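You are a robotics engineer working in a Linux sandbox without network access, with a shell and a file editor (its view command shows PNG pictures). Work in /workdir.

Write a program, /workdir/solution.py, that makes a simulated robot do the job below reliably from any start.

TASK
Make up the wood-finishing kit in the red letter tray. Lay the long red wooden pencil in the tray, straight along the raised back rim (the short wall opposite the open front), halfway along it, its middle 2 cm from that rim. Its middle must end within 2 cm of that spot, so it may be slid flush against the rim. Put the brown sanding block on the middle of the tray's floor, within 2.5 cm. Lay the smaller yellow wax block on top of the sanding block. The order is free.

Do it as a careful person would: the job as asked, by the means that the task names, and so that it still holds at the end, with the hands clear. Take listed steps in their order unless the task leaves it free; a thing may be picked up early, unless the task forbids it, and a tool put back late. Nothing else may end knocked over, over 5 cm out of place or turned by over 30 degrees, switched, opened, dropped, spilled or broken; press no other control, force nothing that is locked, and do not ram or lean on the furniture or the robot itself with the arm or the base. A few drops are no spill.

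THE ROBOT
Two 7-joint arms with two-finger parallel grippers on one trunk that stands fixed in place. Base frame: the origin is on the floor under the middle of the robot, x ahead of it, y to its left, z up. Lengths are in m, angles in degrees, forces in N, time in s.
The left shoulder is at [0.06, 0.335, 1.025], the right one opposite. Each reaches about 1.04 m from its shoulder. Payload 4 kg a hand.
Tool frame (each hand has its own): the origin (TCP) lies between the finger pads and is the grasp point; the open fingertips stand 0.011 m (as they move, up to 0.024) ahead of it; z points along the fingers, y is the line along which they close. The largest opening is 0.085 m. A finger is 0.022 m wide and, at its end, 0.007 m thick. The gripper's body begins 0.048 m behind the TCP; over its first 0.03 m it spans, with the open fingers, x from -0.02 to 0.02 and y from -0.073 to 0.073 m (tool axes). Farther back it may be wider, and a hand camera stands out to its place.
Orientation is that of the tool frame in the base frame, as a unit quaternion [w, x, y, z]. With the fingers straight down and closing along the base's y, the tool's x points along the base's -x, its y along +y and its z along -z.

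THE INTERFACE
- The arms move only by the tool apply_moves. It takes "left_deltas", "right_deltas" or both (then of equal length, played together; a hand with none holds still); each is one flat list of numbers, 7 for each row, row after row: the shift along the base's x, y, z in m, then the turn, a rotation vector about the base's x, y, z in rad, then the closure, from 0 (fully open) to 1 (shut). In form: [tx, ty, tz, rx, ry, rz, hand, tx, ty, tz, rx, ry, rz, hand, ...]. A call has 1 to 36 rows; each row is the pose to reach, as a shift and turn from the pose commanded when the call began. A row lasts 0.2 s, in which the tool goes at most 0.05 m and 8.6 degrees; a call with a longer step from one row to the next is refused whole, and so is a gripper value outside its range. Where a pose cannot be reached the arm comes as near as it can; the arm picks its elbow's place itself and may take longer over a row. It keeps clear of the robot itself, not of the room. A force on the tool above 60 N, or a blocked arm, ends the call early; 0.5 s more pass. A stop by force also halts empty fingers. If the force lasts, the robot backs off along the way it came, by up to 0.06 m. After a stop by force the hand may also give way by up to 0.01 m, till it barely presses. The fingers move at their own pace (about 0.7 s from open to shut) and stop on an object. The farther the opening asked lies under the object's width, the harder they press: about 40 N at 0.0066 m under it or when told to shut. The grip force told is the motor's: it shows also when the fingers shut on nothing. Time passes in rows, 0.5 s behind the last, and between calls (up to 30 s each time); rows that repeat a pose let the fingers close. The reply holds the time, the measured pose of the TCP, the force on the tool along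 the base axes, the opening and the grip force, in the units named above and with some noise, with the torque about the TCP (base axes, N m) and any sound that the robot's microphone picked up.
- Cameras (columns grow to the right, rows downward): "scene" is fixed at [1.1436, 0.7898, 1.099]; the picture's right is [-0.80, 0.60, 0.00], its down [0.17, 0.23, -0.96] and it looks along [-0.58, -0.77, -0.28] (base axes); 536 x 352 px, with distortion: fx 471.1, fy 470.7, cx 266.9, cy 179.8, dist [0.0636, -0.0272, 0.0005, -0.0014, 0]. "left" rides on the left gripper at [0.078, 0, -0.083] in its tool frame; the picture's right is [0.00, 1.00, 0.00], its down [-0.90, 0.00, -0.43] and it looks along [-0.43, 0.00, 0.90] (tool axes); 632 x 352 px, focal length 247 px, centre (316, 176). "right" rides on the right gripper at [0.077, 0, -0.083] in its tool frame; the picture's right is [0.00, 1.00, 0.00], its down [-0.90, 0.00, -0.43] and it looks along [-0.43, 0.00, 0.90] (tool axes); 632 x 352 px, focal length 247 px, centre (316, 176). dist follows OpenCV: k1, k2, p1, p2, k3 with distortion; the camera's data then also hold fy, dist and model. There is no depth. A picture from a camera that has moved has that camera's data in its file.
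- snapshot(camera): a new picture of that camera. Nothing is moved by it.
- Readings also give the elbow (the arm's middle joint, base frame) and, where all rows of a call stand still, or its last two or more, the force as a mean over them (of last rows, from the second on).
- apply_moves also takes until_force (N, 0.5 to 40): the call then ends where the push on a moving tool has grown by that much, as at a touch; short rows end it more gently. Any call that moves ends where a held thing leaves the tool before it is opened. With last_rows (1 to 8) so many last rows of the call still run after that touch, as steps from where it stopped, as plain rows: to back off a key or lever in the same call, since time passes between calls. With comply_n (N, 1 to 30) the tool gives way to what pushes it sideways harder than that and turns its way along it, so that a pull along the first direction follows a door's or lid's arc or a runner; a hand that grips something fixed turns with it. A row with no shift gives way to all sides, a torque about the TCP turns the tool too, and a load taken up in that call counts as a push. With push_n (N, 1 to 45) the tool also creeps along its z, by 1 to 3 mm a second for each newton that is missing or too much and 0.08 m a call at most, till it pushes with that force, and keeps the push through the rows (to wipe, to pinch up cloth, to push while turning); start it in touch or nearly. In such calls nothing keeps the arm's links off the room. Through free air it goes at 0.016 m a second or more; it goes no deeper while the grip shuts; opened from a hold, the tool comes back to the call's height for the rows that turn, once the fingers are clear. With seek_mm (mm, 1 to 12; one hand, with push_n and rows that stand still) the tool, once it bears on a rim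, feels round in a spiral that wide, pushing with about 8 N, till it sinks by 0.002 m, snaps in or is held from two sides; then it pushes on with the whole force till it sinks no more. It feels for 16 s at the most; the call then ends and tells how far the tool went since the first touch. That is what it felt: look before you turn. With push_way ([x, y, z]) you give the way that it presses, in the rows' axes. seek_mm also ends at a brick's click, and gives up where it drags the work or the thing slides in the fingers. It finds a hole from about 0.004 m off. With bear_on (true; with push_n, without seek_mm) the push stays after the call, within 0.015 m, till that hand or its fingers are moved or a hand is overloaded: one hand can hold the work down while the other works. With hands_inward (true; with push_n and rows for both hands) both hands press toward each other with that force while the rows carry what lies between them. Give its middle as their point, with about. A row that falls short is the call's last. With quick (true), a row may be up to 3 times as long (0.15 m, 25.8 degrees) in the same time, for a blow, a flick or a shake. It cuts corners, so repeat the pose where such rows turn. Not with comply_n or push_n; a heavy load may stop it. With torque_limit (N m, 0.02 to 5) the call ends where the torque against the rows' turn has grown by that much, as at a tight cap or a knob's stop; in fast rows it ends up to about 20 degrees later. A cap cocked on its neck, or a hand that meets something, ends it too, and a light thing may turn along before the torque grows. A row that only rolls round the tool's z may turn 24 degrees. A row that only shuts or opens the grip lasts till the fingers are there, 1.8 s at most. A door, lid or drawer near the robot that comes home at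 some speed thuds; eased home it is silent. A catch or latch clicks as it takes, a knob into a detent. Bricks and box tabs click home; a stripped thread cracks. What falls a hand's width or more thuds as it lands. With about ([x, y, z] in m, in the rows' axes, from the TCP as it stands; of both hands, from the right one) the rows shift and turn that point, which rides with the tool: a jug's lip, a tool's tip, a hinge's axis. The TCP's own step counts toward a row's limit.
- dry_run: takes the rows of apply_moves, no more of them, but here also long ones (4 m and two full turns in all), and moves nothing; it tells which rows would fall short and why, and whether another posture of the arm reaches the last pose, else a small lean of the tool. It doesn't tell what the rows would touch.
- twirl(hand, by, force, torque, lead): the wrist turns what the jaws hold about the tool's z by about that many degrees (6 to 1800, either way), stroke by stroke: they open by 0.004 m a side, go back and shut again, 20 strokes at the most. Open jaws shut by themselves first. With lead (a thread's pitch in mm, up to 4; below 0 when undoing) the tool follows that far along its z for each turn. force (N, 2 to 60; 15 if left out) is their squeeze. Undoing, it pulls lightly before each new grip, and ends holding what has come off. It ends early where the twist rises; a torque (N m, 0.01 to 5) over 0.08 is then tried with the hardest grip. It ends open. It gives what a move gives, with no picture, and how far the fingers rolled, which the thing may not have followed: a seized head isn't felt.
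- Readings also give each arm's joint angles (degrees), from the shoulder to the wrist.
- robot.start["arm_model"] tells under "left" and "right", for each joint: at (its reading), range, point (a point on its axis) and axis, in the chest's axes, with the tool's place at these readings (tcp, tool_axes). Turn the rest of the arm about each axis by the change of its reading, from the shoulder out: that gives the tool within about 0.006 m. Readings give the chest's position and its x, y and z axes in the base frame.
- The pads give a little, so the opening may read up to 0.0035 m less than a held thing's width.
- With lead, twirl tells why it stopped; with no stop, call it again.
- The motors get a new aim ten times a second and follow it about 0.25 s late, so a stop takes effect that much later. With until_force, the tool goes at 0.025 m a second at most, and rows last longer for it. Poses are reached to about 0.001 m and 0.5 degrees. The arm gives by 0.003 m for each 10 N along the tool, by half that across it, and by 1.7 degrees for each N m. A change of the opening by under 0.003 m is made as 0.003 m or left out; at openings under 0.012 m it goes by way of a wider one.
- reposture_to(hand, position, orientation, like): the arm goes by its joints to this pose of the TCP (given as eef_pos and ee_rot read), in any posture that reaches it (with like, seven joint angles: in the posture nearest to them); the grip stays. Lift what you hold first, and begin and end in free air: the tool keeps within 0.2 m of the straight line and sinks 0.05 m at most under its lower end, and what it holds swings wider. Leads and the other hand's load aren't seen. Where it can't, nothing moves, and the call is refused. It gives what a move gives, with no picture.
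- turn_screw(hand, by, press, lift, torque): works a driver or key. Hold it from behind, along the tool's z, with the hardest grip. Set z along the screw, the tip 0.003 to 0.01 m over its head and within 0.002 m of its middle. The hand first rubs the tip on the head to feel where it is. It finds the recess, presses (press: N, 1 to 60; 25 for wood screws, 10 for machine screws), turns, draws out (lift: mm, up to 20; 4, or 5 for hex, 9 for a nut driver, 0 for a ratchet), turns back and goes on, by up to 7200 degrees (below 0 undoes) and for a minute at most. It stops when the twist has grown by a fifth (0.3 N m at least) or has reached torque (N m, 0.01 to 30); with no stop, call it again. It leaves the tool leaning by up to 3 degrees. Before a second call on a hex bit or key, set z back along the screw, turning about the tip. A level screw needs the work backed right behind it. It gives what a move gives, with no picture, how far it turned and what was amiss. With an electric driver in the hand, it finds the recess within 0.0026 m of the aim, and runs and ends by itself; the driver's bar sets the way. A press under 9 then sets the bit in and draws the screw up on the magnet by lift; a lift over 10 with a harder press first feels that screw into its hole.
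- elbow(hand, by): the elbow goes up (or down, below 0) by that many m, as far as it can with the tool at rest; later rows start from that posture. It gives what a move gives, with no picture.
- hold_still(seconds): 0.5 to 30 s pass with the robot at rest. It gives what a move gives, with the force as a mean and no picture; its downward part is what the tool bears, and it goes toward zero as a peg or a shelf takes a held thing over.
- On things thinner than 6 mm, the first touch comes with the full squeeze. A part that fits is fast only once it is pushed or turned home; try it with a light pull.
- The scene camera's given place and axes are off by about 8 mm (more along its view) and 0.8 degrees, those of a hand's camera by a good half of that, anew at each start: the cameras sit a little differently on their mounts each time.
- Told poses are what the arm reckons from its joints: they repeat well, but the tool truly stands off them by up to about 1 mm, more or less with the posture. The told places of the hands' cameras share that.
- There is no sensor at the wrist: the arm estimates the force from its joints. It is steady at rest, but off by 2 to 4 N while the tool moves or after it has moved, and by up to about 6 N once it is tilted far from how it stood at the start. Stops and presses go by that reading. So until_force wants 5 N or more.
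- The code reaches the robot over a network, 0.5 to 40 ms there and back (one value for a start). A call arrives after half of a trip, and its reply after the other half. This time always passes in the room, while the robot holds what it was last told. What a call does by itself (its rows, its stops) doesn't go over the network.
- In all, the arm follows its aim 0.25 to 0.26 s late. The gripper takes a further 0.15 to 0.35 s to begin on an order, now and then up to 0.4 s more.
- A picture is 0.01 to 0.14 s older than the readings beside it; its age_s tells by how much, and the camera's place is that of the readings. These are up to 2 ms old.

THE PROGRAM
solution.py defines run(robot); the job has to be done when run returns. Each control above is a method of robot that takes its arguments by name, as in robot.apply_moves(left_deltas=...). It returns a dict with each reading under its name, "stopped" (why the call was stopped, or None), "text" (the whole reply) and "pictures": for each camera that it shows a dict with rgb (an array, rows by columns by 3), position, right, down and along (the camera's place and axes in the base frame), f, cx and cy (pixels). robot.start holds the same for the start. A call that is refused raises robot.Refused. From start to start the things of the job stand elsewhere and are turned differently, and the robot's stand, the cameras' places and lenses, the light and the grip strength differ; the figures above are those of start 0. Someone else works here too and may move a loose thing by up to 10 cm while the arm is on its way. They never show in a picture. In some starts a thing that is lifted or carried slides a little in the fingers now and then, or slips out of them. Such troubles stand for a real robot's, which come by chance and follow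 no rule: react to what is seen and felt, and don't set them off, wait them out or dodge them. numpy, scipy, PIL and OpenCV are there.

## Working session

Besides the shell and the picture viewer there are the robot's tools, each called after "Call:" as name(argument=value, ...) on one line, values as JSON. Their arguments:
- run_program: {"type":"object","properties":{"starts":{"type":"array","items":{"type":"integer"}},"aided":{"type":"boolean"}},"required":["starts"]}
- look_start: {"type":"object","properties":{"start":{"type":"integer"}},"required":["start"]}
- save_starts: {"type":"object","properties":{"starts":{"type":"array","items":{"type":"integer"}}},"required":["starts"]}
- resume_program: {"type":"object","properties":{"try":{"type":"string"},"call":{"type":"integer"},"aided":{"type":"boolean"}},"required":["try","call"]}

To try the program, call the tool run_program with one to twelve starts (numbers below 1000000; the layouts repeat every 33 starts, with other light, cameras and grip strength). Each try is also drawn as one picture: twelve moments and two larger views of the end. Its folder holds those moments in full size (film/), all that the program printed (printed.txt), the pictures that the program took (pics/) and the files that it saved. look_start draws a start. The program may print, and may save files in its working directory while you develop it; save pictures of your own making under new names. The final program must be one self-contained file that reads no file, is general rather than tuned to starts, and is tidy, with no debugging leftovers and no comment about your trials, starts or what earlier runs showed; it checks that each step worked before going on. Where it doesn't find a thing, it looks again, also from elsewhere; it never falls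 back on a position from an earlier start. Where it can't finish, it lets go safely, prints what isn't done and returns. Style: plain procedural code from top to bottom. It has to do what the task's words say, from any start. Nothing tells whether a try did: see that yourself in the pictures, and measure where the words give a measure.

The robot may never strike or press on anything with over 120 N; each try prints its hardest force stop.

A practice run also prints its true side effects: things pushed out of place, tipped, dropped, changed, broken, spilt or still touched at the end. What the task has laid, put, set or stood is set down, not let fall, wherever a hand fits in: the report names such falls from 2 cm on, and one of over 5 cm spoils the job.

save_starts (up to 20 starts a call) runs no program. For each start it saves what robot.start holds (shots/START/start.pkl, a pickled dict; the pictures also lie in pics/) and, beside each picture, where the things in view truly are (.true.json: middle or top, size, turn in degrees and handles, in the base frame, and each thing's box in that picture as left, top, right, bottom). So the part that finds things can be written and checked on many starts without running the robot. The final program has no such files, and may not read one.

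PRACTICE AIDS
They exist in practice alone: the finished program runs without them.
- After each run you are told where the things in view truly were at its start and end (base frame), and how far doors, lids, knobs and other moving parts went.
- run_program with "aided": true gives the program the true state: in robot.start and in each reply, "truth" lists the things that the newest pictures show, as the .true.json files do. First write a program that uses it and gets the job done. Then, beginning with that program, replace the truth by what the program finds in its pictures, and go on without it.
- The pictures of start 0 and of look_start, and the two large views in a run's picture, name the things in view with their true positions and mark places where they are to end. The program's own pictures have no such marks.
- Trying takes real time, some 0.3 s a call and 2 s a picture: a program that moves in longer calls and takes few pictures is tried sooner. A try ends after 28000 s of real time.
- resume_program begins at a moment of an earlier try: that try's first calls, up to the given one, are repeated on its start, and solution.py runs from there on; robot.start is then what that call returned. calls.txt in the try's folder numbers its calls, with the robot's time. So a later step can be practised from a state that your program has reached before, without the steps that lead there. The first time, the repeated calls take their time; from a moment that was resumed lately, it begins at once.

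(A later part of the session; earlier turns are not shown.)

View /workdir/v/a.png

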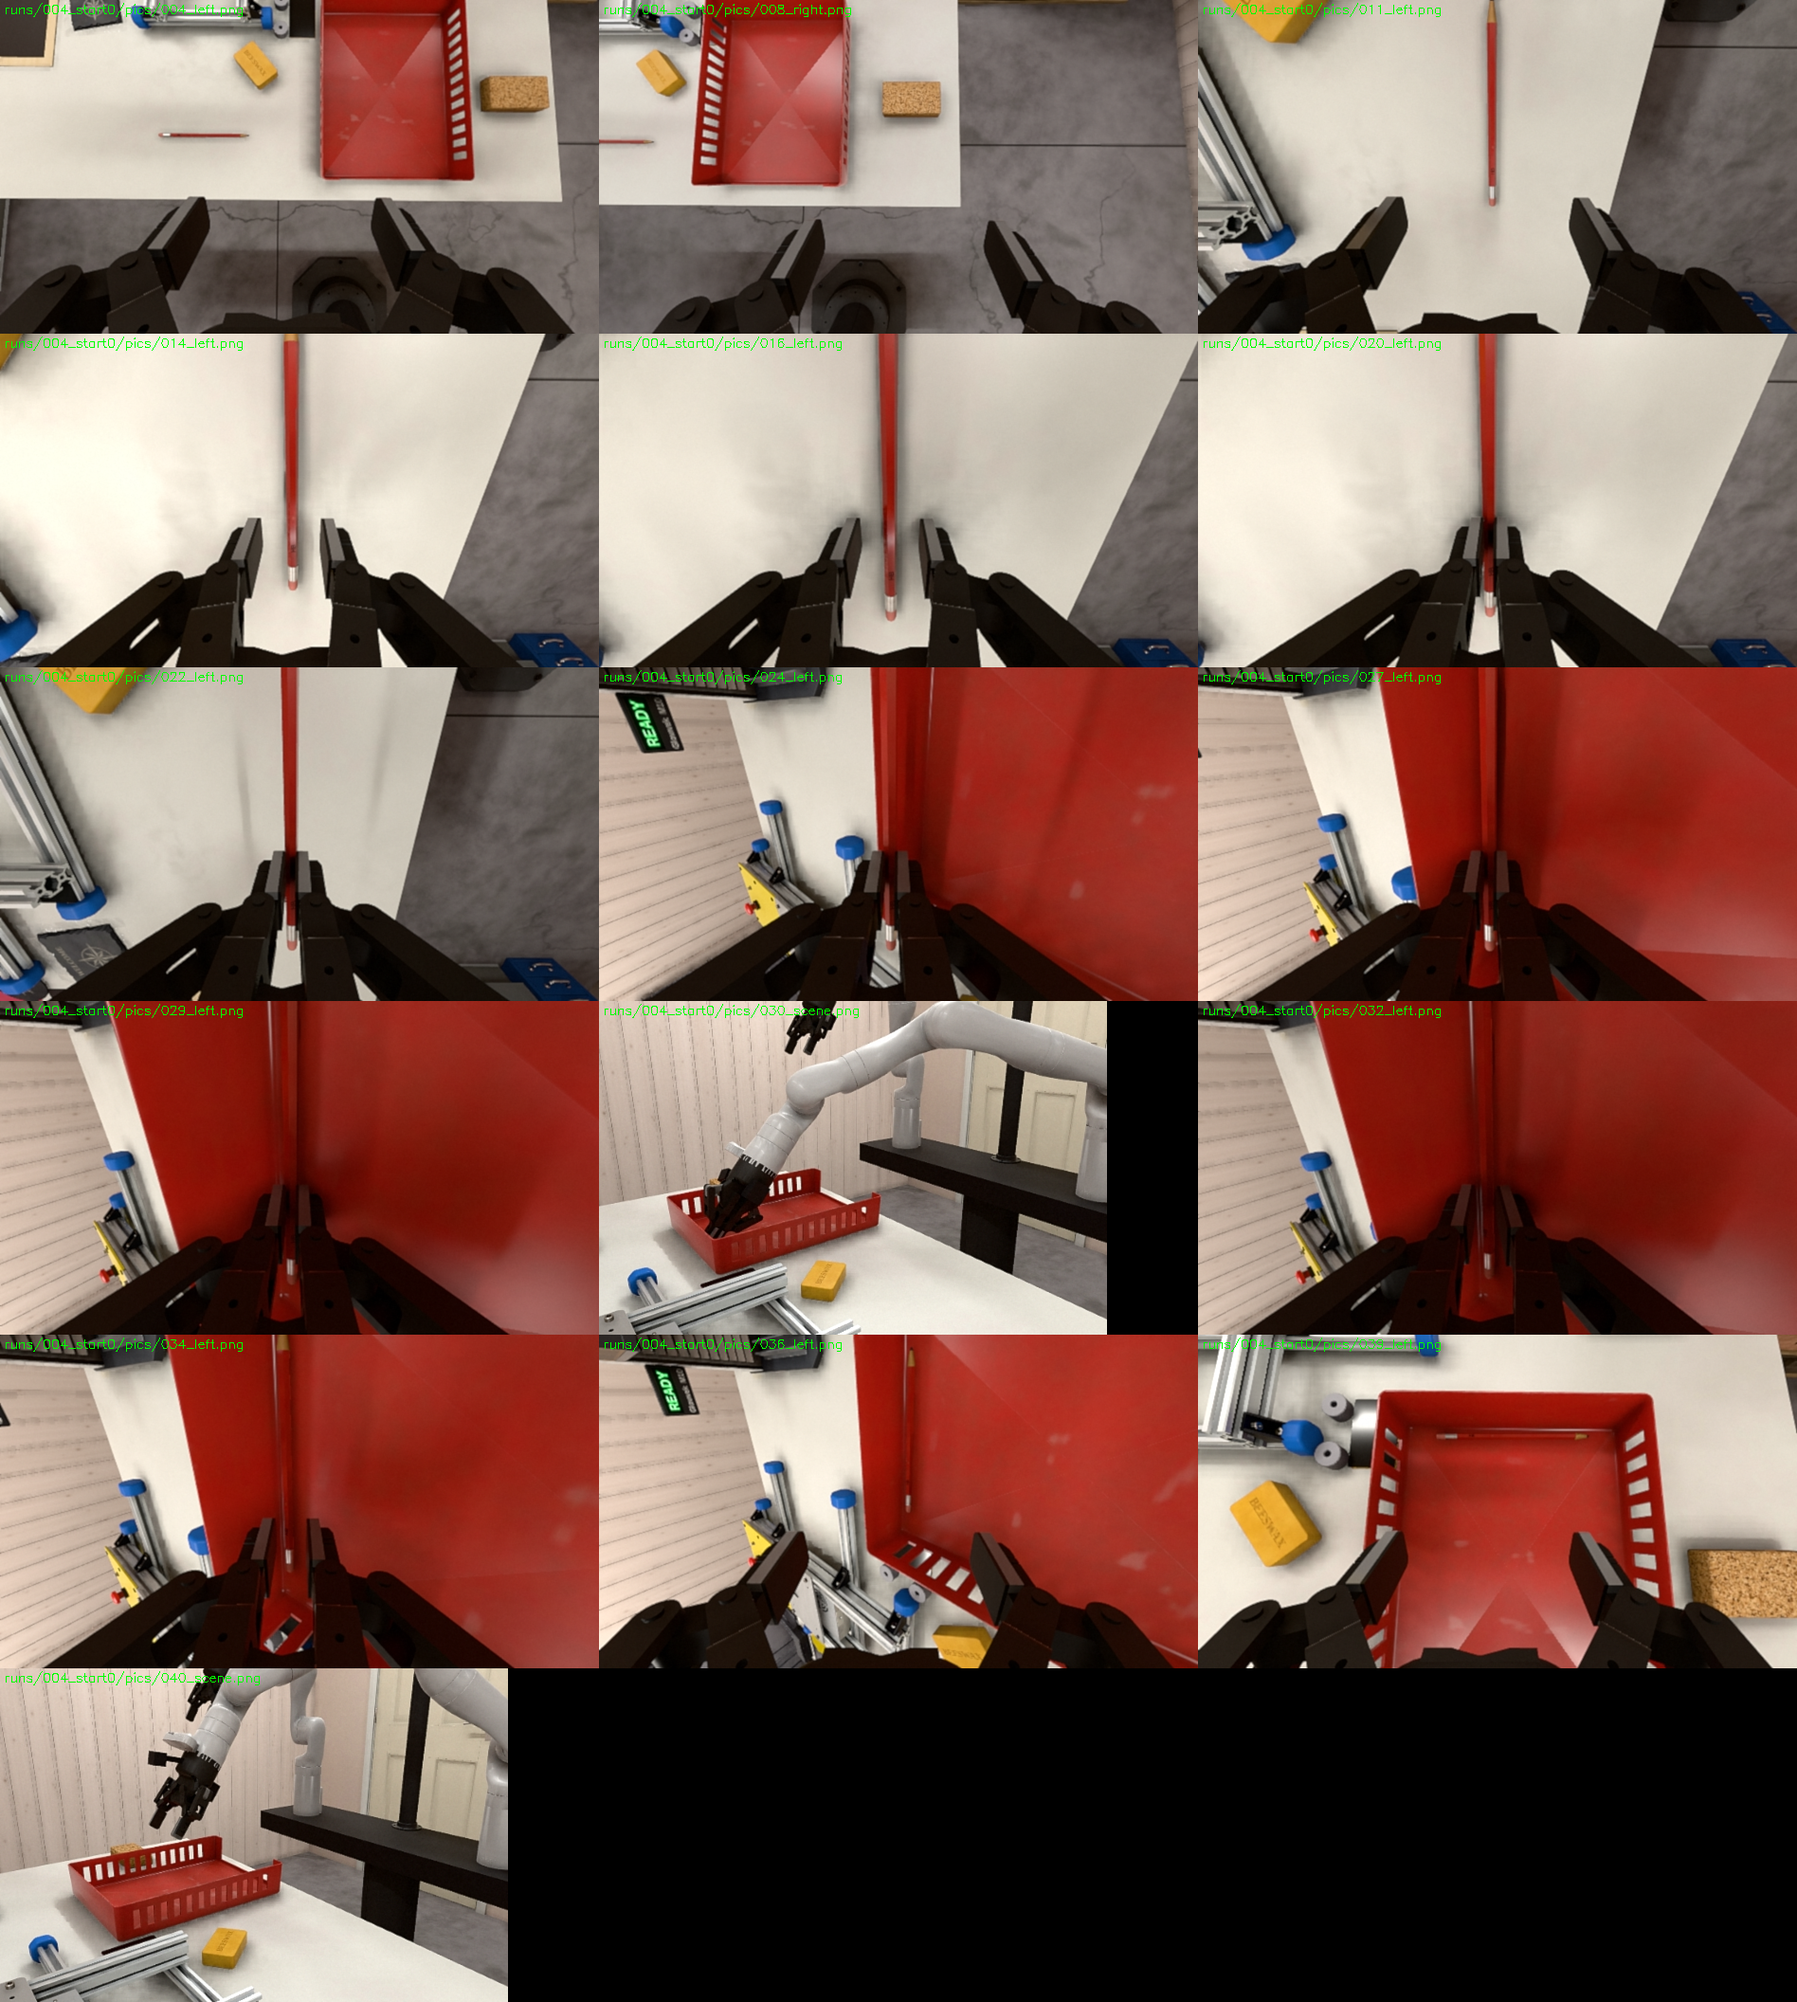

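```bash
cd /workdir && cat > parts/a_head.py <<'E'
"""Makes up the wood-finishing kit: pencil, sanding block and wax block into the letter tray."""
import itertools

import cv2
import numpy as np
from scipy.ndimage import map_coordinates
from scipy.optimize import least_squares, minimize
from scipy.spatial.transform import Rotation

PENCIL, SANDER, WAX = "pencil", "sanding block", "wax block"
SIZE = {PENCIL: np.array([0.172, 0.0075, 0.0075]),
        SANDER: np.array([0.110, 0.062, 0.030]),
        WAX: np.array([0.080, 0.050, 0.022])}
TABLE = 0.74                                  # height of the bench top
TRAY = np.array([0.345, 0.255, 0.065])        # its x runs from the open front to the back rim
SHELL = 0.004                                 # thickness of the tray's floor and walls
STUB = 0.035                                  # length of the wall stubs beside the open front
PENCIL_SPOT = TRAY[0] / 2 - SHELL - 0.02      # from the tray's middle toward the back rim

SIDE = {"left": 1, "right": -1}
SHOULDER = np.array([0.06, 0.335, 1.025])
WRIST_BACK = 0.31                             # from the TCP back to the wrist's centre
WRIST_REACH = 0.724                           # from the shoulder to the wrist's centre, at most
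OPEN = 0.085
UP = np.array([0.0, 0.0, 1.0])
FINGERS_DOWN = np.diag([-1.0, 1.0, -1.0])


# ---------------------------------------------------------------- geometry
# A pose is a pair: position and rotation matrix. A box is a pose and a size.

def turn(vector):
    return Rotation.from_rotvec(vector).as_matrix()


def turn_about(axis, degrees):
    return turn(np.eye(3)[axis] * np.radians(degrees))


def unit(vector):
    return vector / max(np.linalg.norm(vector), 1e-9)


def heading(vector):
    return np.degrees(np.arctan2(vector[1], vector[0]))


def line_angle(a, b):
    """Angle between two undirected lines, in degrees."""
    return np.degrees(np.arccos(min(1.0, abs(unit(a) @ unit(b)))))


def corners(box):
    middle, axes, size = box
    return middle + (np.array(list(itertools.product((-0.5, 0.5), repeat=3))) * size) @ axes.T


def box_distance(points, box):
    middle, axes, size = box
    beyond = np.abs((points - middle) @ axes) - size / 2
    return np.linalg.norm(np.maximum(beyond, 0), axis=-1) + np.minimum(beyond.max(axis=-1), 0)


def tray_boxes(tray):
    """The tray's floor, then its walls. The tray's position is the middle of its underside."""
    length, width, height = TRAY
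    end, side = (length - SHELL) / 2, (width - SHELL) / 2
    parts = [((0, 0, SHELL / 2), (length, width, SHELL)), ((end, 0, height / 2), (SHELL, width, height))]
    for sign in (1, -1):
        parts.append(((0, sign * side, height / 2), (length, SHELL, height)))
        parts.append(((-end, sign * (width - STUB) / 2, height / 2), (SHELL, STUB, height)))
    return [(tray[0] + tray[1] @ middle, tray[1], np.array(size)) for middle, size in parts]


def over_tray(tray, points, margin=0.0):
    return np.all(np.abs(((points - tray[0]) @ tray[1])[..., :2]) < TRAY[:2] / 2 + margin, axis=-1)


def ground_height(tray, point):
    return TABLE + SHELL * over_tray(tray, point)


# ---------------------------------------------------------------- moving the arms

def tool_pose(job, hand):
    w, x, y, z = job["readings"][hand + "_ee_rot"]
    return np.array(job["readings"][hand + "_eef_pos"]), Rotation.from_quat([x, y, z, w]).as_matrix()


def grip_width(job, hand):
    return job["readings"][hand + "_grip_width"]


def lean_and_spin(hand, axes):
    """Splits an orientation into a lean from the vertical and a spin, counted the way the wrist has room."""
    pivot = np.cross(-UP, axes[:, 2])
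    lean = unit(pivot) * np.arctan2(np.linalg.norm(pivot), -axes[2, 2])
    spin = SIDE[hand] * heading((turn(-lean) @ axes @ FINGERS_DOWN)[:, 0])
    return lean, (spin + 40) % 360 - 40


def orientation(hand, lean, spin):
    return turn(lean) @ turn_about(2, SIDE[hand] * spin) @ FINGERS_DOWN


def wrist_distance(hand, pose):
    return np.linalg.norm(pose[0] - WRIST_BACK * pose[1][:, 2] - SHOULDER * [1, SIDE[hand], 1])


def move(job, hand, poses, opening, step=0.04, **options):
    """Takes the tool through the poses, by `step` metres a row. Returns False if it was stopped."""
    path = []
    before = tool_pose(job, hand)
    for pose in poses:
        (lean0, spin0), (lean1, spin1) = lean_and_spin(hand, before[1]), lean_and_spin(hand, pose[1])
        degrees = np.degrees(np.linalg.norm(lean1 - lean0)) + abs(spin1 - spin0)
        count = int(np.ceil(max(np.linalg.norm(pose[0] - before[0]) / step, degrees / 8, 1)))
        for part in np.arange(1, count + 1) / count:
            path.append((before[0] + part * (pose[0] - before[0]),
                         orientation(hand, lean0 + part * (lean1 - lean0), spin0 + part * (spin1 - spin0))))
        before = pose
    closure = float(np.clip(1 - opening / OPEN, 0, 1))
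    while path:
        position, axes = tool_pose(job, hand)
        rows = []
        while path and len(rows) < 36 and (not rows or np.linalg.norm(rows[-1][3:6]) < 2.9):
            pose = path.pop(0)
            rows.append([*(pose[0] - position), *Rotation.from_matrix(pose[1] @ axes.T).as_rotvec(), closure])
        job["readings"] = job["robot"].apply_moves(**{hand + "_deltas": np.ravel(rows).tolist()}, **options)
        if job["readings"]["stopped"]:
            return False
    return True


def shifted(pose, offset):
    return pose[0] + offset, pose[1]


def at_height(pose, height):
    return shifted(pose, UP * (height - pose[0][2]))


def shift(job, hand, offset, opening, step=0.04, **options):
    return move(job, hand, [shifted(tool_pose(job, hand), offset)], opening, step, **options)


def set_grip(job, hand, opening):
    move(job, hand, [tool_pose(job, hand)] * 3, opening)

E
cat > parts/c_plan.py <<'E'

# ---------------------------------------------------------------- choosing grasps

def fingertip_reach(opening):
    """How far the fingertips stand ahead of the TCP; they swing forward as they close."""
    return np.sqrt(0.0575 ** 2 - (opening / 2 - 0.0055) ** 2) - 0.033


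def hand_spheres(opening):
    """Fingers, links, palm, wrist and camera as spheres (x, y, z, radius) in the tool frame."""
    half, tip = opening / 2, fingertip_reach(opening)
    swing = 0.8 * (1 - opening / OPEN) - 0.12
    knuckle = (half + 0.0255, tip - 0.051)
    crank = (0.0306 + 0.0317 * np.cos(swing), -0.0835 + 0.0317 * np.sin(swing))
    bars = [((half + 0.004, tip - 0.004), (half + 0.004, tip - 0.036), 0.007, 0.0045),
            ((half + 0.008, tip - 0.026), knuckle, 0.007, 0.0065),
            (knuckle, crank, 0.008, 0.0065),
            ((half + 0.0075, tip - 0.0445), (0.0132, -0.0775), 0.014, 0.006)]
    spheres = [(0, 0, z, 0.042) for z in np.arange(-0.105, -WRIST_BACK, -0.02)]
    spheres += [(0.083, 0, -0.094, 0.033), (0.05, 0, -0.12, 0.025)]
    for start, end, depth, radius in bars:
        spheres += [(x, sign * y, z, radius) for y, z in np.linspace(start, end, 7)
                    for x in (-depth, 0, depth) for sign in (1, -1)]
    return np.array(spheres)


def obstacles(job, name):
    """The tray's walls and the other things of the kit, as boxes."""
    return tray_boxes(job["tray"])[1:] + [(*pose, SIZE[other]) for other, pose in job["things"].items()
                                          if other != name and pose is not None]


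def crowding(job, pose, opening, boxes):
    """Cost of the hand's standing close to things in this pose; infinite where it would touch a box."""
    spheres = hand_spheres(opening)
    points = pose[0] + spheres[:, :3] @ pose[1].T
    gap = min((box_distance(points, box) - spheres[:, 3]).min() for box in boxes)
    if gap < 0.001:
        return np.inf
    return (max(0.0, 0.012 - gap) / 0.005) ** 2 + clutter_cost(job, points)


def strain(hand, pose):
    """Cost of a pose for the arm; infinite where it is out of reach."""
    distance, spin = wrist_distance(hand, pose), lean_and_spin(hand, pose[1])[1]
    if not 0.3 < distance < WRIST_REACH or not 25 < spin < 275:
        return np.inf
    return (max(0.0, distance - 0.69) / 0.02) ** 2 + (max(0.0, abs(spin - 135) - 60) / 50) ** 2


def grasp_pose(name, pose, grasp, roll):
    """Tool pose that holds a thing lying in `pose`, rolled about the line that runs between the pads."""
    frame = turn_about(2, heading(pose[1][:, 0]) + grasp["spin"]) @ FINGERS_DOWN
    axes = frame @ turn_about(0, roll) @ turn_about(1, grasp["pitch"])
    below_middle = SIZE[name][2] / 2 - (0.0005 if name == PENCIL else 0.004)
    pitch = np.radians(grasp["pitch"])
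    beyond_middle = (below_middle - 0.011 * abs(np.sin(pitch))) / np.cos(pitch)
    lower_finger = (grasp["width"] / 2 + 0.0075) * abs(np.sin(np.radians(roll)))
    lift = lower_finger - below_middle * (1 - np.cos(np.radians(roll)))
    middle = pose[0] + frame[:, 0] * grasp["offset"] + UP * lift
    return middle - axes[:, 2] * (fingertip_reach(grasp["width"]) - beyond_middle), axes


def grasp_choices(name):
    """Ways to hold a thing, each with its cost."""
    if name == PENCIL:
        spins, pitches, offsets = (0, 180), range(-20, 21, 5), np.arange(-3, 4) * 0.015
        easy_pitch, easy_offset = 8, 0.03
    else:
        spins, pitches, offsets = (0, 90, 180, 270), range(-42, 43, 6), np.arange(-2, 3) * SIZE[name][0] / 8
        easy_pitch, easy_offset = 24, 0.01
    for spin, pitch, offset in itertools.product(spins, pitches, offsets):
        endwise = spin % 180 != 0
        width = SIZE[name][0 if endwise else 1]
        if width < OPEN - 0.004:
            cost = 5 * endwise + (pitch / easy_pitch) ** 2 + (offset / easy_offset) ** 2
            yield cost, {"spin": spin, "pitch": pitch, "offset": offset, "width": width}


def goal_pose(job, name, spin=0):
    """Where a thing belongs, turned by `spin` from the tray's or the sanding block's direction."""
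    if name == WAX:
        base, axes = job["things"][SANDER]
        return base + UP * (SIZE[SANDER][2] + SIZE[WAX][2]) / 2, turn_about(2, heading(axes[:, 0]) + spin)
    base, axes = job["tray"]
    if name == SANDER:
        return base + UP * (SHELL + SIZE[SANDER][2] / 2), turn_about(2, spin) @ axes
    return base + axes @ [PENCIL_SPOT, 0, SHELL + SIZE[PENCIL][2] / 2], turn_about(2, 90 + spin) @ axes


def release_opening(name, grasp):
    return min(OPEN, grasp["width"] + (0.009 if name == PENCIL else 0.018))


def best_take(job, hand, name, grasp):
    """The cheapest roll and opening for taking a thing up with this grasp."""
    boxes = obstacles(job, name)
    best = (np.inf, 0, OPEN)
    for roll in (0, 4, -4, 8, -8, 12, -12) + (() if name == PENCIL else (16, -16, 20, -20)):
        pose = grasp_pose(name, job["things"][name], grasp, roll)
        effort = strain(hand, pose) + (roll / (4 if name == PENCIL else 6)) ** 2
        for spare, tightness in ((0.024, 0), (0.012, 1), (0.008, 2.5)):
            opening = min(OPEN, grasp["width"] + spare)
            if effort + tightness < best[0]:
                best = min(best, (effort + tightness + crowding(job, pose, opening, boxes), roll, opening))
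    return best


def best_put(job, hand, name, grasp):
    """The cheapest spin and roll for setting a thing down with this grasp."""
    boxes = [box for box in obstacles(job, name) if not (name == WAX and box[2] is SIZE[SANDER])]
    spins = (0, 180) if name == PENCIL else (0, 180, 90, 270)
    rolls = range(-50, 51, 5) if name == PENCIL else (0,)
    best = (np.inf, 0, 0)
    for spin, roll in itertools.product(spins, rolls):
        pose = grasp_pose(name, goal_pose(job, name, spin), grasp, roll)
        effort = strain(hand, pose) + (roll / 35) ** 2 + 3 * (spin % 180 != 0)
        if effort < best[0]:
            best = min(best, (effort + crowding(job, pose, release_opening(name, grasp), boxes), spin, roll))
    return best


def plan_transfer(job, name, hands):
    """The cheapest way to take a thing up and set it down in its place, or None."""
    best_cost, best = np.inf, None
    for cost, grasp in sorted(grasp_choices(name), key=lambda choice: choice[0]):
        if cost >= best_cost:
            break
        for hand in hands:
            take_cost, take_roll, opening = best_take(job, hand, name, grasp)
            if cost + take_cost >= best_cost:
                continue
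            put_cost, put_spin, put_roll = best_put(job, hand, name, grasp)
            if cost + take_cost + put_cost < best_cost:
                best_cost = cost + take_cost + put_cost
                best = dict(grasp, hand=hand, take_roll=take_roll, opening=opening,
                            put_spin=put_spin, put_roll=put_roll, cost=best_cost)
    return best

E
cat > parts/aided_job.py <<'E'
def clutter_cost(job, points): return 0.0
NAMES={'pencil':PENCIL,'sanding block':SANDER,'beeswax block':WAX}
def see(job,cam):
    r=job['robot'].snapshot(camera=cam)
    for t in r['truth']:
        if t['name'] in NAMES: job['things'][NAMES[t['name']]]=(np.array(t['centre']),turn_about(2,t['yaw']))
        if t['name']=='offcut tray': job['tray']=(np.array([*t['top'][:2],TABLE]),turn_about(2,t['yaw']+90))
def lookout(job,hand):
    c=job['tray'][0] if job['tray'] is not None else np.array([0.71,0,0])
    return np.array([c[0]-0.09,c[1]+0.26*SIDE[hand],1.07]),orientation(hand,np.array([0,-np.radians(35),0]),180)
def park(job,hand):
    p=tool_pose(job,hand)
    move(job,hand,[at_height(p,max(p[0][2],TABLE+0.16)),lookout(job,hand)],OPEN)
def run(robot):
    job={'robot':robot,'readings':robot.start,'things':{},'tray':None}
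    for h in SIDE: park(job,h)
    for k in range(7):
        for h in SIDE: see(job,h)
        todo=[n for n in SIZE if np.linalg.norm(job['things'][n][0]-goal_pose(job,n)[0])>0.018]
        if not todo: print('ALL DONE'); break
        n=todo[0]
        plan=plan_transfer(job,n,SIDE); print(n,{k:(round(float(v),3) if k!='hand' else v) for k,v in plan.items()} if plan else None)
        if plan is None: break
        h=plan['hand']
        p0=job['things'][n]
        g=grasp_pose(n,p0,plan,plan['take_roll'])
        move(job,h,[shifted(g,UP*0.14),shifted(g,UP*0.09)],OPEN); see(job,h)
        if np.linalg.norm(p0[0]-job['things'][n][0])>0.003: print('MOVED at hover'); park(job,h); continue
        move(job,h,[shifted(g,UP*(SIZE[n][2]+0.01))]*2,plan['opening'],0.02); see(job,h)
        if np.linalg.norm(p0[0]-job['things'][n][0])>0.003: print('MOVED at close'); park(job,h); continue
        if n==PENCIL:
            move(job,h,[shifted(g,-UP*0.008)],plan['opening'],0.002,until_force=6)
            print('touch',round(tool_pose(job,h)[0][2]-g[0][2],4))
            shift(job,h,UP*0.002,plan['opening'])
        else: move(job,h,[g],plan['opening'],0.005,until_force=8)
        set_grip(job,h,0); see(job,h)
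        w=grip_width(job,h); print('width',w)
        put=grasp_pose(n,goal_pose(job,n,plan['put_spin']),plan,plan['put_roll'])
        top=g[0][2]+0.09
        ok=move(job,h,[at_height(g,top)],0,0.025); see(job,h)
        if ok: ok=move(job,h,[at_height(put,top),shifted(put,UP*0.015)],0,0.025); see(job,h); see(job,'left' if h=='right' else 'right')
        if not ok or grip_width(job,h)<w-0.004: print('LOST',job['readings']['stopped']); see(job,'scene'); park(job,h); continue
        move(job,h,[shifted(put,-UP*0.012)],0,0.002,until_force=6)
        print('touch',round(tool_pose(job,h)[0][2]-put[0][2],4),job['readings'][h+'_wrist_force'])
        o=release_opening(n,plan)
        p=shifted(tool_pose(job,h),UP*(0.001+0.005*abs(np.sin(np.radians(plan['put_roll'])))))
        move(job,h,[p]*3,o)
        p=tool_pose(job,h); p=shifted(p,-p[1][:,2]*0.03+UP*0.005)
        move(job,h,[p,shifted(p,UP*0.06)],o,0.012); see(job,h)
        park(job,h)
E
cat > parts/devwrap.py <<'E'


_run = run
def run(robot):
    import pickle, types
    log=[]
    def wrap(f,name):
        def g(**kw):
            r=f(**kw)
            e={k:v for k,v in r.items() if k!='pictures'}
            e['call']=name; e['kw']=kw
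            e['pictures']={c:{k:(cv2.imencode('.png',v)[1] if k=='rgb' else v) for k,v in p.items()} for c,p in r.get('pictures',{}).items()}
            log.append(e)
            return r
        return g
    w=types.SimpleNamespace(start=robot.start,Refused=robot.Refused,**{n:wrap(getattr(robot,n),n) for n in ('apply_moves','snapshot','hold_still','reposture_to','dry_run','elbow')})
    wrap(lambda:robot.start,'start')()
    try: _run(w)
    finally: pickle.dump(log,open('log.pkl','wb'))
E
cat parts/a_head.py parts/c_plan.py parts/aided_job.py parts/devwrap.py > solution.py
cat > plantest.py <<'E'
from solution import *
import json,glob,time
for i in range(33):
    job={'things':{}}
    for f in glob.glob(f'shots/{i}/pics/*.true.json'):
        for t in json.load(open(f))['things']:
            if t['name'] in NAMES: job['things'][NAMES[t['name']]]=(np.array(t['centre']),turn_about(2,t['yaw']))
            if t['name']=='offcut tray': job['tray']=(np.array([*t['top'][:2],TABLE]),turn_about(2,t['yaw']+90))
    s=f'{i:2d}'
    for n in SIZE:
        t=time.time(); p=plan_transfer(job,n,SIDE)
        s+=' | '+(f"{p['hand'][0]} s{p['spin']} p{p['pitch']} o{p['offset']*1000:.0f} r{p['take_roll']} w{p['opening']*1000:.0f} ps{p['put_spin']} pr{p['put_roll']} c{p['cost']:.1f}" if p else 'NONE')+f' {time.time()-t:.1f}s'
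        job['things'][n]=goal_pose(job,n,p['put_spin'] if p else 0)
    print(s)
E
python3 plantest.py
```

```text
 0 | l s180 p0 o0 r0 w32 ps180 pr45 c2.5 0.3s | r s0 p24 o0 r0 w85 ps180 pr0 c1.1 0.1s | l s0 p18 o0 r0 w74 ps0 pr0 c0.8 0.1s
 1 | l s180 p0 o0 r0 w32 ps180 pr40 c2.5 0.6s | r s0 p0 o0 r0 w85 ps180 pr0 c0.0 0.0s | l s180 p6 o0 r0 w74 ps180 pr0 c0.1 0.0s
 2 | l s180 p0 o0 r0 w32 ps180 pr50 c2.7 0.4s | r s0 p18 o0 r0 w85 ps180 pr0 c0.6 0.1s | l s180 p18 o0 r0 w74 ps180 pr0 c0.8 0.1s
 3 | l s180 p0 o0 r0 w32 ps180 pr45 c2.6 0.4s | r s0 p6 o0 r0 w85 ps180 pr0 c0.1 0.0s | l s180 p18 o0 r0 w74 ps180 pr0 c0.6 0.1s
 4 | l s180 p0 o0 r0 w32 ps180 pr40 c2.5 0.4s | r s0 p6 o0 r0 w85 ps180 pr0 c0.1 0.0s | l s0 p0 o0 r0 w74 ps0 pr0 c0.3 0.0s
 5 | l s180 p0 o0 r0 w32 ps180 pr45 c2.6 0.4s | r s0 p6 o0 r0 w85 ps180 pr0 c0.3 0.0s | l s180 p18 o0 r0 w74 ps180 pr0 c0.6 0.1s
 6 | l s180 p0 o0 r0 w32 ps180 pr40 c2.5 0.4s | r s0 p6 o0 r0 w85 ps180 pr0 c0.1 0.0s | l s0 p12 o0 r0 w74 ps0 pr0 c0.2 0.0s
 7 | l s180 p0 o0 r0 w32 ps180 pr40 c2.5 0.4s | r s0 p6 o0 r0 w85 ps180 pr0 c0.5 0.0s | l s0 p12 o0 r0 w74 ps0 pr0 c0.2 0.0s
 8 | l s180 p0 o15 r0 w32 ps180 pr40 c2.7 0.6s | r s0 p0 o0 r0 w85 ps180 pr0 c0.0 0.0s | l s180 p6 o0 r0 w74 ps180 pr0 c0.1 0.0s
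 9 | l s180 p0 o0 r0 w32 ps180 pr40 c2.5 0.4s | r s0 p12 o0 r0 w85 ps180 pr0 c0.2 0.0s | l s0 p6 o0 r0 w74 ps0 pr0 c0.4 0.0s
10 | l s180 p0 o0 r0 w32 ps180 pr40 c2.5 0.4s | r s0 p12 o0 r0 w85 ps180 pr0 c0.2 0.0s | l s0 p6 o0 r4 w74 ps0 pr0 c0.5 0.0s
11 | r s0 p15 o-30 r-4 w32 ps0 pr30 c9.8 2.2s | r s0 p12 o0 r-12 w85 ps0 pr0 c4.9 0.2s | l s0 p18 o0 r0 w74 ps0 pr0 c1.3 0.1s
12 | l s180 p0 o0 r0 w32 ps180 pr40 c2.5 0.2s | r s0 p12 o0 r0 w85 ps180 pr0 c0.2 0.0s | l s0 p6 o0 r0 w74 ps0 pr0 c0.1 0.0s
13 | l s180 p0 o0 r0 w32 ps180 pr40 c2.5 0.2s | r s0 p0 o0 r0 w85 ps180 pr0 c0.0 0.0s | l s180 p6 o0 r0 w74 ps180 pr0 c0.3 0.0s
14 | l s180 p0 o0 r0 w32 ps180 pr45 c2.6 0.2s | r s0 p6 o0 r0 w85 ps180 pr0 c0.1 0.0s | l s0 p18 o0 r4 w74 ps0 pr0 c1.2 0.1s
15 | l s180 p0 o0 r0 w32 ps180 pr50 c2.7 0.3s | r s0 p18 o0 r0 w85 ps180 pr0 c0.6 0.0s | l s0 p18 o0 r0 w74 ps0 pr0 c1.3 0.1s
16 | l s180 p0 o0 r0 w32 ps180 pr40 c2.5 0.2s | r s0 p6 o0 r0 w85 ps180 pr0 c0.1 0.0s | l s0 p12 o0 r0 w74 ps0 pr0 c0.2 0.0s
17 | l s180 p0 o0 r0 w32 ps180 pr50 c2.7 0.3s | r s0 p18 o0 r0 w85 ps180 pr0 c0.6 0.0s | l s180 p18 o0 r0 w74 ps180 pr0 c0.8 0.0s
18 | l s180 p0 o0 r0 w32 ps180 pr40 c2.5 0.2s | r s0 p6 o0 r0 w85 ps180 pr0 c0.1 0.0s | l s0 p12 o0 r0 w74 ps0 pr0 c0.3 0.0s
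19 | l s180 p0 o0 r0 w32 ps180 pr50 c2.7 0.3s | r s0 p18 o0 r0 w85 ps180 pr0 c0.9 0.0s | l s180 p18 o0 r0 w74 ps180 pr0 c0.8 0.0s
20 | l s180 p0 o0 r0 w32 ps180 pr40 c2.5 0.3s | r s0 p6 o0 r0 w85 ps180 pr0 c0.1 0.0s | l s180 p12 o0 r-4 w74 ps180 pr0 c0.7 0.0s
21 | l s180 p0 o0 r0 w32 ps180 pr50 c2.7 0.3s | r s0 p18 o0 r-4 w85 ps180 pr0 c1.0 0.1s | l s180 p18 o0 r0 w74 ps180 pr0 c0.8 0.0s
22 | l s180 p0 o0 r0 w32 ps180 pr50 c2.7 0.3s | r s0 p18 o0 r0 w85 ps180 pr0 c0.6 0.0s | l s0 p18 o0 r0 w74 ps0 pr0 c1.4 0.1s
23 | l s180 p0 o0 r0 w32 ps180 pr40 c2.5 0.3s | r s0 p0 o0 r0 w85 ps180 pr0 c0.0 0.0s | l s270 p6 o0 r0 w85 ps0 pr0 c5.1 0.8s
24 | l s180 p0 o0 r0 w32 ps180 pr40 c2.5 0.2s | r s0 p0 o0 r0 w85 ps180 pr0 c0.0 0.0s | l s180 p6 o0 r0 w74 ps180 pr0 c0.1 0.0s
25 | l s180 p0 o0 r0 w32 ps180 pr40 c2.5 0.3s | r s0 p0 o0 r0 w85 ps180 pr0 c0.0 0.0s | l s180 p6 o0 r0 w74 ps180 pr0 c0.1 0.0s
26 | l s180 p0 o0 r0 w32 ps180 pr40 c2.5 0.2s | r s0 p12 o0 r0 w85 ps180 pr0 c0.2 0.0s | l s0 p6 o0 r0 w74 ps0 pr0 c0.2 0.0s
27 | l s180 p5 o-15 r0 w32 ps180 pr50 c3.3 0.3s | r s0 p12 o0 r0 w85 ps180 pr0 c0.2 0.0s | l s180 p24 o0 r0 w74 ps180 pr0 c1.2 0.1s
28 | l s180 p0 o0 r0 w32 ps180 pr40 c2.5 0.3s | r s0 p12 o0 r0 w85 ps180 pr0 c0.2 0.0s | l s0 p6 o0 r-4 w74 ps0 pr0 c1.4 0.1s
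29 | l s180 p0 o0 r0 w32 ps180 pr40 c2.5 0.3s | r s0 p0 o0 r0 w85 ps180 pr0 c0.0 0.0s | l s0 p6 o0 r0 w74 ps0 pr0 c0.1 0.0s
30 | l s180 p0 o0 r0 w32 ps180 pr45 c2.6 0.3s | r s0 p6 o0 r0 w85 ps180 pr0 c0.1 0.0s | l s180 p18 o0 r0 w74 ps180 pr0 c0.6 0.0s
31 | l s180 p0 o0 r0 w32 ps180 pr40 c2.5 0.3s | r s0 p6 o0 r0 w85 ps180 pr0 c0.1 0.0s | l s0 p12 o0 r0 w74 ps0 pr0 c0.2 0.0s
32 | l s180 p0 o15 r0 w32 ps180 pr40 c3.0 0.3s | r s0 p6 o0 r0 w85 ps180 pr0 c0.1 0.0s | l s180 p12 o0 r0 w74 ps180 pr0 c0.3 0.0s
```

```bash
cd /workdir && python3 - <<'E'
import re
s=open('parts/c_plan.py').read()
s=s.replace("[PENCIL_SPOT, 0,","[PENCIL_SPOT - 0.004, 0,")
open('parts/c_plan.py','w').write(s)
s=open('parts/aided_job.py').read()
s=s.replace("plan=plan_transfer(job,n,SIDE)","plan=plan_transfer(job,n,[h for h in SIDE if SIDE[h]*(job['things'][n][0][1]-job['tray'][0][1])>-0.05])")
open('parts/aided_job.py','w').write(s)
E
cat parts/a_head.py parts/c_plan.py parts/aided_job.py parts/devwrap.py > solution.py; python3 plantest.py | cut -c1-50 | sed -n '1,4p;12p;28p'
```

```text
 0 | l s180 p0 o0 r0 w32 ps180 pr45 c1.7 0.2s | r 
 1 | l s180 p0 o0 r0 w32 ps180 pr30 c1.0 0.2s | r 
 2 | l s180 p0 o0 r0 w32 ps180 pr50 c2.0 0.3s | r 
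 3 | l s180 p0 o0 r0 w32 ps180 pr45 c1.7 0.2s | r 
11 | l s180 p10 o-30 r0 w32 ps0 pr-20 c8.1 2.3s | 
27 | l s180 p5 o-15 r0 w32 ps180 pr50 c2.7 0.3s | 
```

Call:
run_program(starts=[11,23,27,28,2,1], aided=true)

```text
start 11: the program ran to its end; ended at 90 s after 64 calls; force stops 0; side effects: none; picture: runs/005_start11/film.png
truly, at the start (base frame, m): pencil middle [0.633, 0.236, 0.744], turned -90.0 degrees; offcut tray top [0.735, -0.059, 0.744], turned 88.0 degrees; sanding block middle [0.829, -0.299, 0.755], turned -90.0 degrees; beeswax block middle [0.762, 0.385, 0.751], turned -126.0 degrees; letter tray middle [0.735, -0.059, 0.772], turned 88.0 degrees
truly, at the end (base frame, m): pencil middle [0.59, -0.053, 0.748], turned -92.0 degrees; offcut tray top [0.735, -0.059, 0.744], turned 88.0 degrees; sanding block middle [0.734, -0.066, 0.759], turned 179.0 degrees; beeswax block middle [0.734, -0.065, 0.785], turned 179.0 degrees; letter tray middle [0.735, -0.059, 0.772], turned 88.0 degrees; grey spacer middle [0.938, 0.183, 0.748], turned -90.0 degrees
pencil {'spin': 180.0, 'pitch': 10.0, 'offset': -0.03, 'width': 0.007, 'hand': 'left', 'take_roll': 0.0, 'opening': 0.032, 'put_spin': 0.0, 'put_roll': -20.0, 'cost': 8.12}
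touch -0.0016
width 0.0065
touch -0.0021 [0.9, -0.9, 1.1]
sanding block {'spin': 0.0, 'pitch': 12.0, 'offset': 0.0, 'width': 0.062, 'hand': 'right', 'take_roll': -12.0, 'opening': 0.085, 'put_spin': 0.0, 'put_roll': 0.0, 'cost': 4.89}
width 0.0648
touch 0.0144 [-0.7, -1.0, 1.6]
wax block {'spin': 0.0, 'pitch': 18.0, 'offset': 0.0, 'width': 0.05, 'hand': 'left', 'take_roll': 0.0, 'opening': 0.074, 'put_spin': 0.0, 'put_roll': 0.0, 'cost': 1.491}
width 0.0499
touch 0.0002 [-1.0, -1.0, 3.1]
ALL DONE

start 23: the program ran to its end; ended at 90 s after 64 calls; force stops 0; side effects: none; picture: runs/005_start23/film.png
truly, at the start (base frame, m): pencil middle [0.606, 0.381, 0.744], turned -90.0 degrees; offcut tray top [0.66, -0.02, 0.744], turned -90.0 degrees; sanding block middle [0.652, -0.304, 0.755], turned -90.0 degrees; beeswax block middle [0.67, 0.156, 0.751], turned 174.0 degrees; letter tray middle [0.66, -0.02, 0.772], turned -90.0 degrees
truly, at the end (base frame, m): pencil middle [0.807, -0.02, 0.748], turned -90.0 degrees; offcut tray top [0.66, -0.02, 0.744], turned -90.0 degrees; sanding block middle [0.659, -0.02, 0.759], turned 180.0 degrees; beeswax block middle [0.659, -0.019, 0.785], turned -180.0 degrees; grey spacer middle [0.788, 0.183, 0.748], turned -90.0 degrees; letter tray middle [0.66, -0.02, 0.772], turned -90.0 degrees; metal card middle [0.819, 0.141, 0.743], turned -90.0 degrees; grey spacer middle [0.847, 0.183, 0.748], turned -90.0 degrees
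truly, parts that move: amber laser shield slides from 0 (shut) to 165 (open) mm: 165 at the start, 165 to 165 on the way, 165 at the end; laser stop button slides from 0 (shut) to 5 (open) mm: 0 at the start, 0 to 0 on the way, 0 at the end
pencil {'spin': 180.0, 'pitch': 0.0, 'offset': 0.0, 'width': 0.007, 'hand': 'left', 'take_roll': 0.0, 'opening': 0.032, 'put_spin': 180.0, 'put_roll': 30.0, 'cost': 1.029}
touch -0.0019
width 0.0068
touch -0.0027 [-0.5, 1.2, 2.9]
sanding block {'spin': 0.0, 'pitch': 0.0, 'offset': 0.0, 'width': 0.062, 'hand': 'right', 'take_roll': 0.0, 'opening': 0.085, 'put_spin': 180.0, 'put_roll': 0.0, 'cost': 0.0}
width 0.062
touch 0.001 [-1.1, -0.6, 0.0]
wax block {'spin': 270.0, 'pitch': 6.0, 'offset': 0.0, 'width': 0.08, 'hand': 'left', 'take_roll': 0.0, 'opening': 0.085, 'put_spin': 0.0, 'put_roll': 0.0, 'cost': 5.062}
width 0.08
touch 0.0001 [0.0, 1.3, 2.6]
ALL DONE

start 27: the program ran to its end; ended at 101 s after 71 calls; force stops 0; side effects: none; picture: runs/005_start27/film.png
truly, at the start (base frame, m): pencil middle [0.657, 0.208, 0.744], turned -90.0 degrees; offcut tray top [0.76, -0.07, 0.744], turned -90.0 degrees; sanding block middle [0.613, -0.287, 0.755], turned -90.0 degrees; beeswax block middle [0.746, 0.358, 0.751], turned 25.0 degrees; letter tray middle [0.76, -0.07, 0.772], turned -90.0 degrees
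truly, at the end (base frame, m): pencil middle [0.91, -0.068, 0.748], turned -90.0 degrees; offcut tray top [0.76, -0.07, 0.744], turned -90.0 degrees; sanding block middle [0.761, -0.07, 0.759], turned 180.0 degrees; beeswax block middle [0.761, -0.069, 0.785], turned 0.0 degrees; grey spacer middle [0.888, 0.134, 0.748], turned -90.0 degrees; letter tray middle [0.76, -0.07, 0.772], turned -90.0 degrees; metal card middle [0.919, 0.091, 0.743], turned -90.0 degrees; metal card middle [0.918, 0.09, 0.74], turned -90.0 degrees; grey spacer middle [0.947, 0.134, 0.748], turned -90.0 degrees
truly, parts that move: amber laser shield slides from 0 (shut) to 165 (open) mm: 165 at the start, 165 to 165 on the way, 165 at the end; laser stop button slides from 0 (shut) to 5 (open) mm: 0 at the start, 0 to 0 on the way, 0 at the end
pencil {'spin': 180.0, 'pitch': 5.0, 'offset': -0.015, 'width': 0.007, 'hand': 'left', 'take_roll': 0.0, 'opening': 0.032, 'put_spin': 180.0, 'put_roll': 50.0, 'cost': 2.742}
touch -0.0015
width 0.0068
touch -0.0017 [-2.5, 1.1, -0.4]
sanding block {'spin': 0.0, 'pitch': 12.0, 'offset': 0.0, 'width': 0.062, 'hand': 'right', 'take_roll': 0.0, 'opening': 0.085, 'put_spin': 180.0, 'put_roll': 0.0, 'cost': 0.25}
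MOVED at close
sanding block {'spin': 0.0, 'pitch': 12.0, 'offset': 0.0, 'width': 0.062, 'hand': 'right', 'take_roll': 0.0, 'opening': 0.085, 'put_spin': 180.0, 'put_roll': 0.0, 'cost': 0.25}
width 0.0619
touch 0.005 [1.8, 0.4, 1.6]
wax block {'spin': 180.0, 'pitch': 24.0, 'offset': 0.0, 'width': 0.05, 'hand': 'left', 'take_roll': 0.0, 'opening': 0.074, 'put_spin': 180.0, 'put_roll': 0.0, 'cost': 1.239}
width 0.05
touch 0.0008 [-2.6, 1.0, -1.0]
ALL DONE

start 28: the program ran to its end; ended at 88 s after 64 calls; force stops 0; side effects: none; picture: runs/005_start28/film.png
truly, at the start (base frame, m): pencil middle [0.596, 0.266, 0.744], turned -90.0 degrees; offcut tray top [0.71, 0.03, 0.744], turned -90.0 degrees; sanding block middle [0.669, -0.193, 0.755], turned -90.0 degrees; beeswax block middle [0.77, 0.221, 0.751], turned -118.0 degrees; letter tray middle [0.71, 0.03, 0.772], turned -90.0 degrees; grey spacer middle [0.838, 0.233, 0.748], turned -90.0 degrees
truly, at the end (base frame, m): pencil middle [0.856, 0.031, 0.748], turned -90.0 degrees; offcut tray top [0.711, 0.03, 0.744], turned -90.0 degrees; sanding block middle [0.711, 0.03, 0.759], turned -180.0 degrees; beeswax block middle [0.712, 0.03, 0.785], turned -180.0 degrees; grey spacer middle [0.838, 0.233, 0.748], turned -90.0 degrees; letter tray middle [0.711, 0.03, 0.772], turned -90.0 degrees; metal card middle [0.869, 0.191, 0.743], turned -90.0 degrees; metal card middle [0.868, 0.19, 0.74], turned -90.0 degrees; grey spacer middle [0.897, 0.233, 0.748], turned -90.0 degrees
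pencil {'spin': 180.0, 'pitch': 0.0, 'offset': 0.0, 'width': 0.007, 'hand': 'left', 'take_roll': 0.0, 'opening': 0.032, 'put_spin': 180.0, 'put_roll': 35.0, 'cost': 1.173}
touch -0.0021
width 0.0067
touch -0.0029 [-0.9, 0.5, 1.6]
sanding block {'spin': 0.0, 'pitch': 12.0, 'offset': 0.0, 'width': 0.062, 'hand': 'right', 'take_roll': 0.0, 'opening': 0.085, 'put_spin': 180.0, 'put_roll': 0.0, 'cost': 0.25}
width 0.0622
touch -0.0001 [-0.4, -0.6, 2.4]
wax block {'spin': 0.0, 'pitch': 6.0, 'offset': 0.0, 'width': 0.05, 'hand': 'left', 'take_roll': -4.0, 'opening': 0.074, 'put_spin': 0.0, 'put_roll': 0.0, 'cost': 1.426}
width 0.0507
touch 0.0036 [-1.4, 1.9, 0.4]
ALL DONE

start 2: the program ran to its end; ended at 130 s after 100 calls; force stops 0; side effects: none; picture: runs/005_start2/film.png
truly, at the start (base frame, m): pencil middle [0.638, 0.365, 0.744], turned -90.0 degrees; offcut tray top [0.76, -0.02, 0.744], turned -90.0 degrees; sanding block middle [0.577, -0.273, 0.755], turned -90.0 degrees; beeswax block middle [0.721, 0.17, 0.751], turned -94.0 degrees
truly, at the end (base frame, m): pencil middle [0.91, -0.021, 0.748], turned -90.0 degrees; offcut tray top [0.761, -0.02, 0.744], turned -90.0 degrees; sanding block middle [0.762, -0.02, 0.759], turned 180.0 degrees; beeswax block middle [0.76, -0.02, 0.785], turned 0.0 degrees; grey spacer middle [0.888, 0.184, 0.748], turned -90.0 degrees; letter tray middle [0.761, -0.02, 0.772], turned -90.0 degrees; metal card middle [0.919, 0.141, 0.743], turned -90.0 degrees; grey spacer middle [0.947, 0.184, 0.748], turned -90.0 degrees
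truly, parts that move: amber laser shield slides from 0 (shut) to 165 (open) mm: 165 at the start, 165 to 165 on the way, 165 at the end
pencil {'spin': 180.0, 'pitch': 0.0, 'offset': 0.0, 'width': 0.007, 'hand': 'left', 'take_roll': 0.0, 'opening': 0.032, 'put_spin': 180.0, 'put_roll': 50.0, 'cost': 2.047}
touch -0.0018
width 0.0068
touch -0.0021 [0.2, -1.5, 1.5]
sanding block {'spin': 0.0, 'pitch': 18.0, 'offset': 0.0, 'width': 0.062, 'hand': 'right', 'take_roll': 0.0, 'opening': 0.085, 'put_spin': 180.0, 'put_roll': 0.0, 'cost': 0.562}
width 0.062
LOST stopped in row 9 (right hand): the held thing left the tool; the commanded pose is now the measured one
sanding block {'spin': 0.0, 'pitch': 24.0, 'offset': 0.0, 'width': 0.062, 'hand': 'right', 'take_roll': 4.0, 'opening': 0.085, 'put_spin': 180.0, 'put_roll': 0.0, 'cost': 1.853}
width 0.0636
touch 0.0045 [2.0, 0.9, 1.0]
wax block {'spin': 180.0, 'pitch': 18.0, 'offset': 0.0, 'width': 0.05, 'hand': 'left', 'take_roll': 0.0, 'opening': 0.074, 'put_spin': 180.0, 'put_roll': 0.0, 'cost': 0.847}
width 0.05
LOST stopped in row 4 (left hand): the held thing left the tool; the commanded pose is now the measured one
wax block {'spin': 180.0, 'pitch': 18.0, 'offset': 0.0, 'width': 0.05, 'hand': 'left', 'take_roll': 0.0, 'opening': 0.074, 'put_spin': 180.0, 'put_roll': 0.0, 'cost': 0.847}
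MOVED at close
wax block {'spin': 180.0, 'pitch': 18.0, 'offset': 0.0, 'width': 0.05, 'hand': 'left', 'take_roll': 4.0, 'opening': 0.074, 'put_spin': 180.0, 'put_roll': 0.0, 'cost': 1.781}
width 0.0508
touch 0.0038 [-0.1, -2.3, 0.0]
ALL DONE

start 1: the program ran to its end; ended at 120 s after 97 calls; force stops 0; side effects: none; picture: runs/005_start1/film.png
truly, at the start (base frame, m): pencil middle [0.51, 0.206, 0.744], turned -90.0 degrees; offcut tray top [0.66, -0.02, 0.744], turned -90.0 degrees; sanding block middle [0.539, -0.247, 0.755], turned -90.0 degrees; beeswax block middle [0.681, 0.308, 0.751], turned -42.0 degrees; grey spacer middle [0.788, 0.184, 0.748], turned -90.0 degrees; letter tray middle [0.66, -0.02, 0.772], turned -90.0 degrees; metal card middle [0.819, 0.141, 0.743], turned -90.0 degrees; grey spacer middle [0.847, 0.184, 0.748], turned -90.0 degrees
truly, at the end (base frame, m): pencil middle [0.822, -0.017, 0.748], turned -90.0 degrees; offcut tray top [0.673, -0.017, 0.744], turned -90.0 degrees; sanding block middle [0.686, -0.182, 0.755], turned -179.0 degrees; beeswax block middle [0.681, 0.308, 0.751], turned -42.0 degrees; grey spacer middle [0.788, 0.184, 0.748], turned -90.0 degrees; metal card middle [0.819, 0.141, 0.743], turned -90.0 degrees; grey spacer middle [0.847, 0.184, 0.748], turned -90.0 degrees; letter tray middle [0.673, -0.017, 0.772], turned -90.0 degrees
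pencil {'spin': 180.0, 'pitch': 0.0, 'offset': 0.0, 'width': 0.007, 'hand': 'left', 'take_roll': 0.0, 'opening': 0.032, 'put_spin': 180.0, 'put_roll': 30.0, 'cost': 1.029}
touch -0.0022
width 0.0067
LOST stopped in row 14 (left hand): the held thing left the tool; the commanded pose is now the measured one
pencil {'spin': 180.0, 'pitch': 10.0, 'offset': -0.015, 'width': 0.007, 'hand': 'left', 'take_roll': 4.0, 'opening': 0.032, 'put_spin': 180.0, 'put_roll': 30.0, 'cost': 4.024}
touch -0.0022
width 0.0067
LOST stopped in row 4 (left hand): the held thing left the tool; the commanded pose is now the measured one
pencil {'spin': 180.0, 'pitch': 10.0, 'offset': -0.015, 'width': 0.007, 'hand': 'left', 'take_roll': 4.0, 'opening': 0.032, 'put_spin': 180.0, 'put_roll': 30.0, 'cost': 3.951}
touch -0.0024
width 0.0067
LOST stopped in row 3 (left hand): the held thing left the tool; the commanded pose is now the measured one
pencil {'spin': 180.0, 'pitch': 10.0, 'offset': -0.015, 'width': 0.007, 'hand': 'left', 'take_roll': 4.0, 'opening': 0.032, 'put_spin': 180.0, 'put_roll': 30.0, 'cost': 4.107}
touch -0.0021
width 0.0064
touch -0.0035 [0.9, 1.5, 2.9]
sanding block {'spin': 0.0, 'pitch': 0.0, 'offset': 0.0, 'width': 0.062, 'hand': 'right', 'take_roll': 0.0, 'opening': 0.085, 'put_spin': 180.0, 'put_roll': 0.0, 'cost': 0.003}
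MOVED at close
sanding block {'spin': 0.0, 'pitch': 0.0, 'offset': 0.0, 'width': 0.062, 'hand': 'right', 'take_roll': 0.0, 'opening': 0.085, 'put_spin': 180.0, 'put_roll': 0.0, 'cost': 0.003}
width 0.0621
LOST stopped in row 10 (right hand): the held thing left the tool; the commanded pose is now the measured one
sanding block None
```

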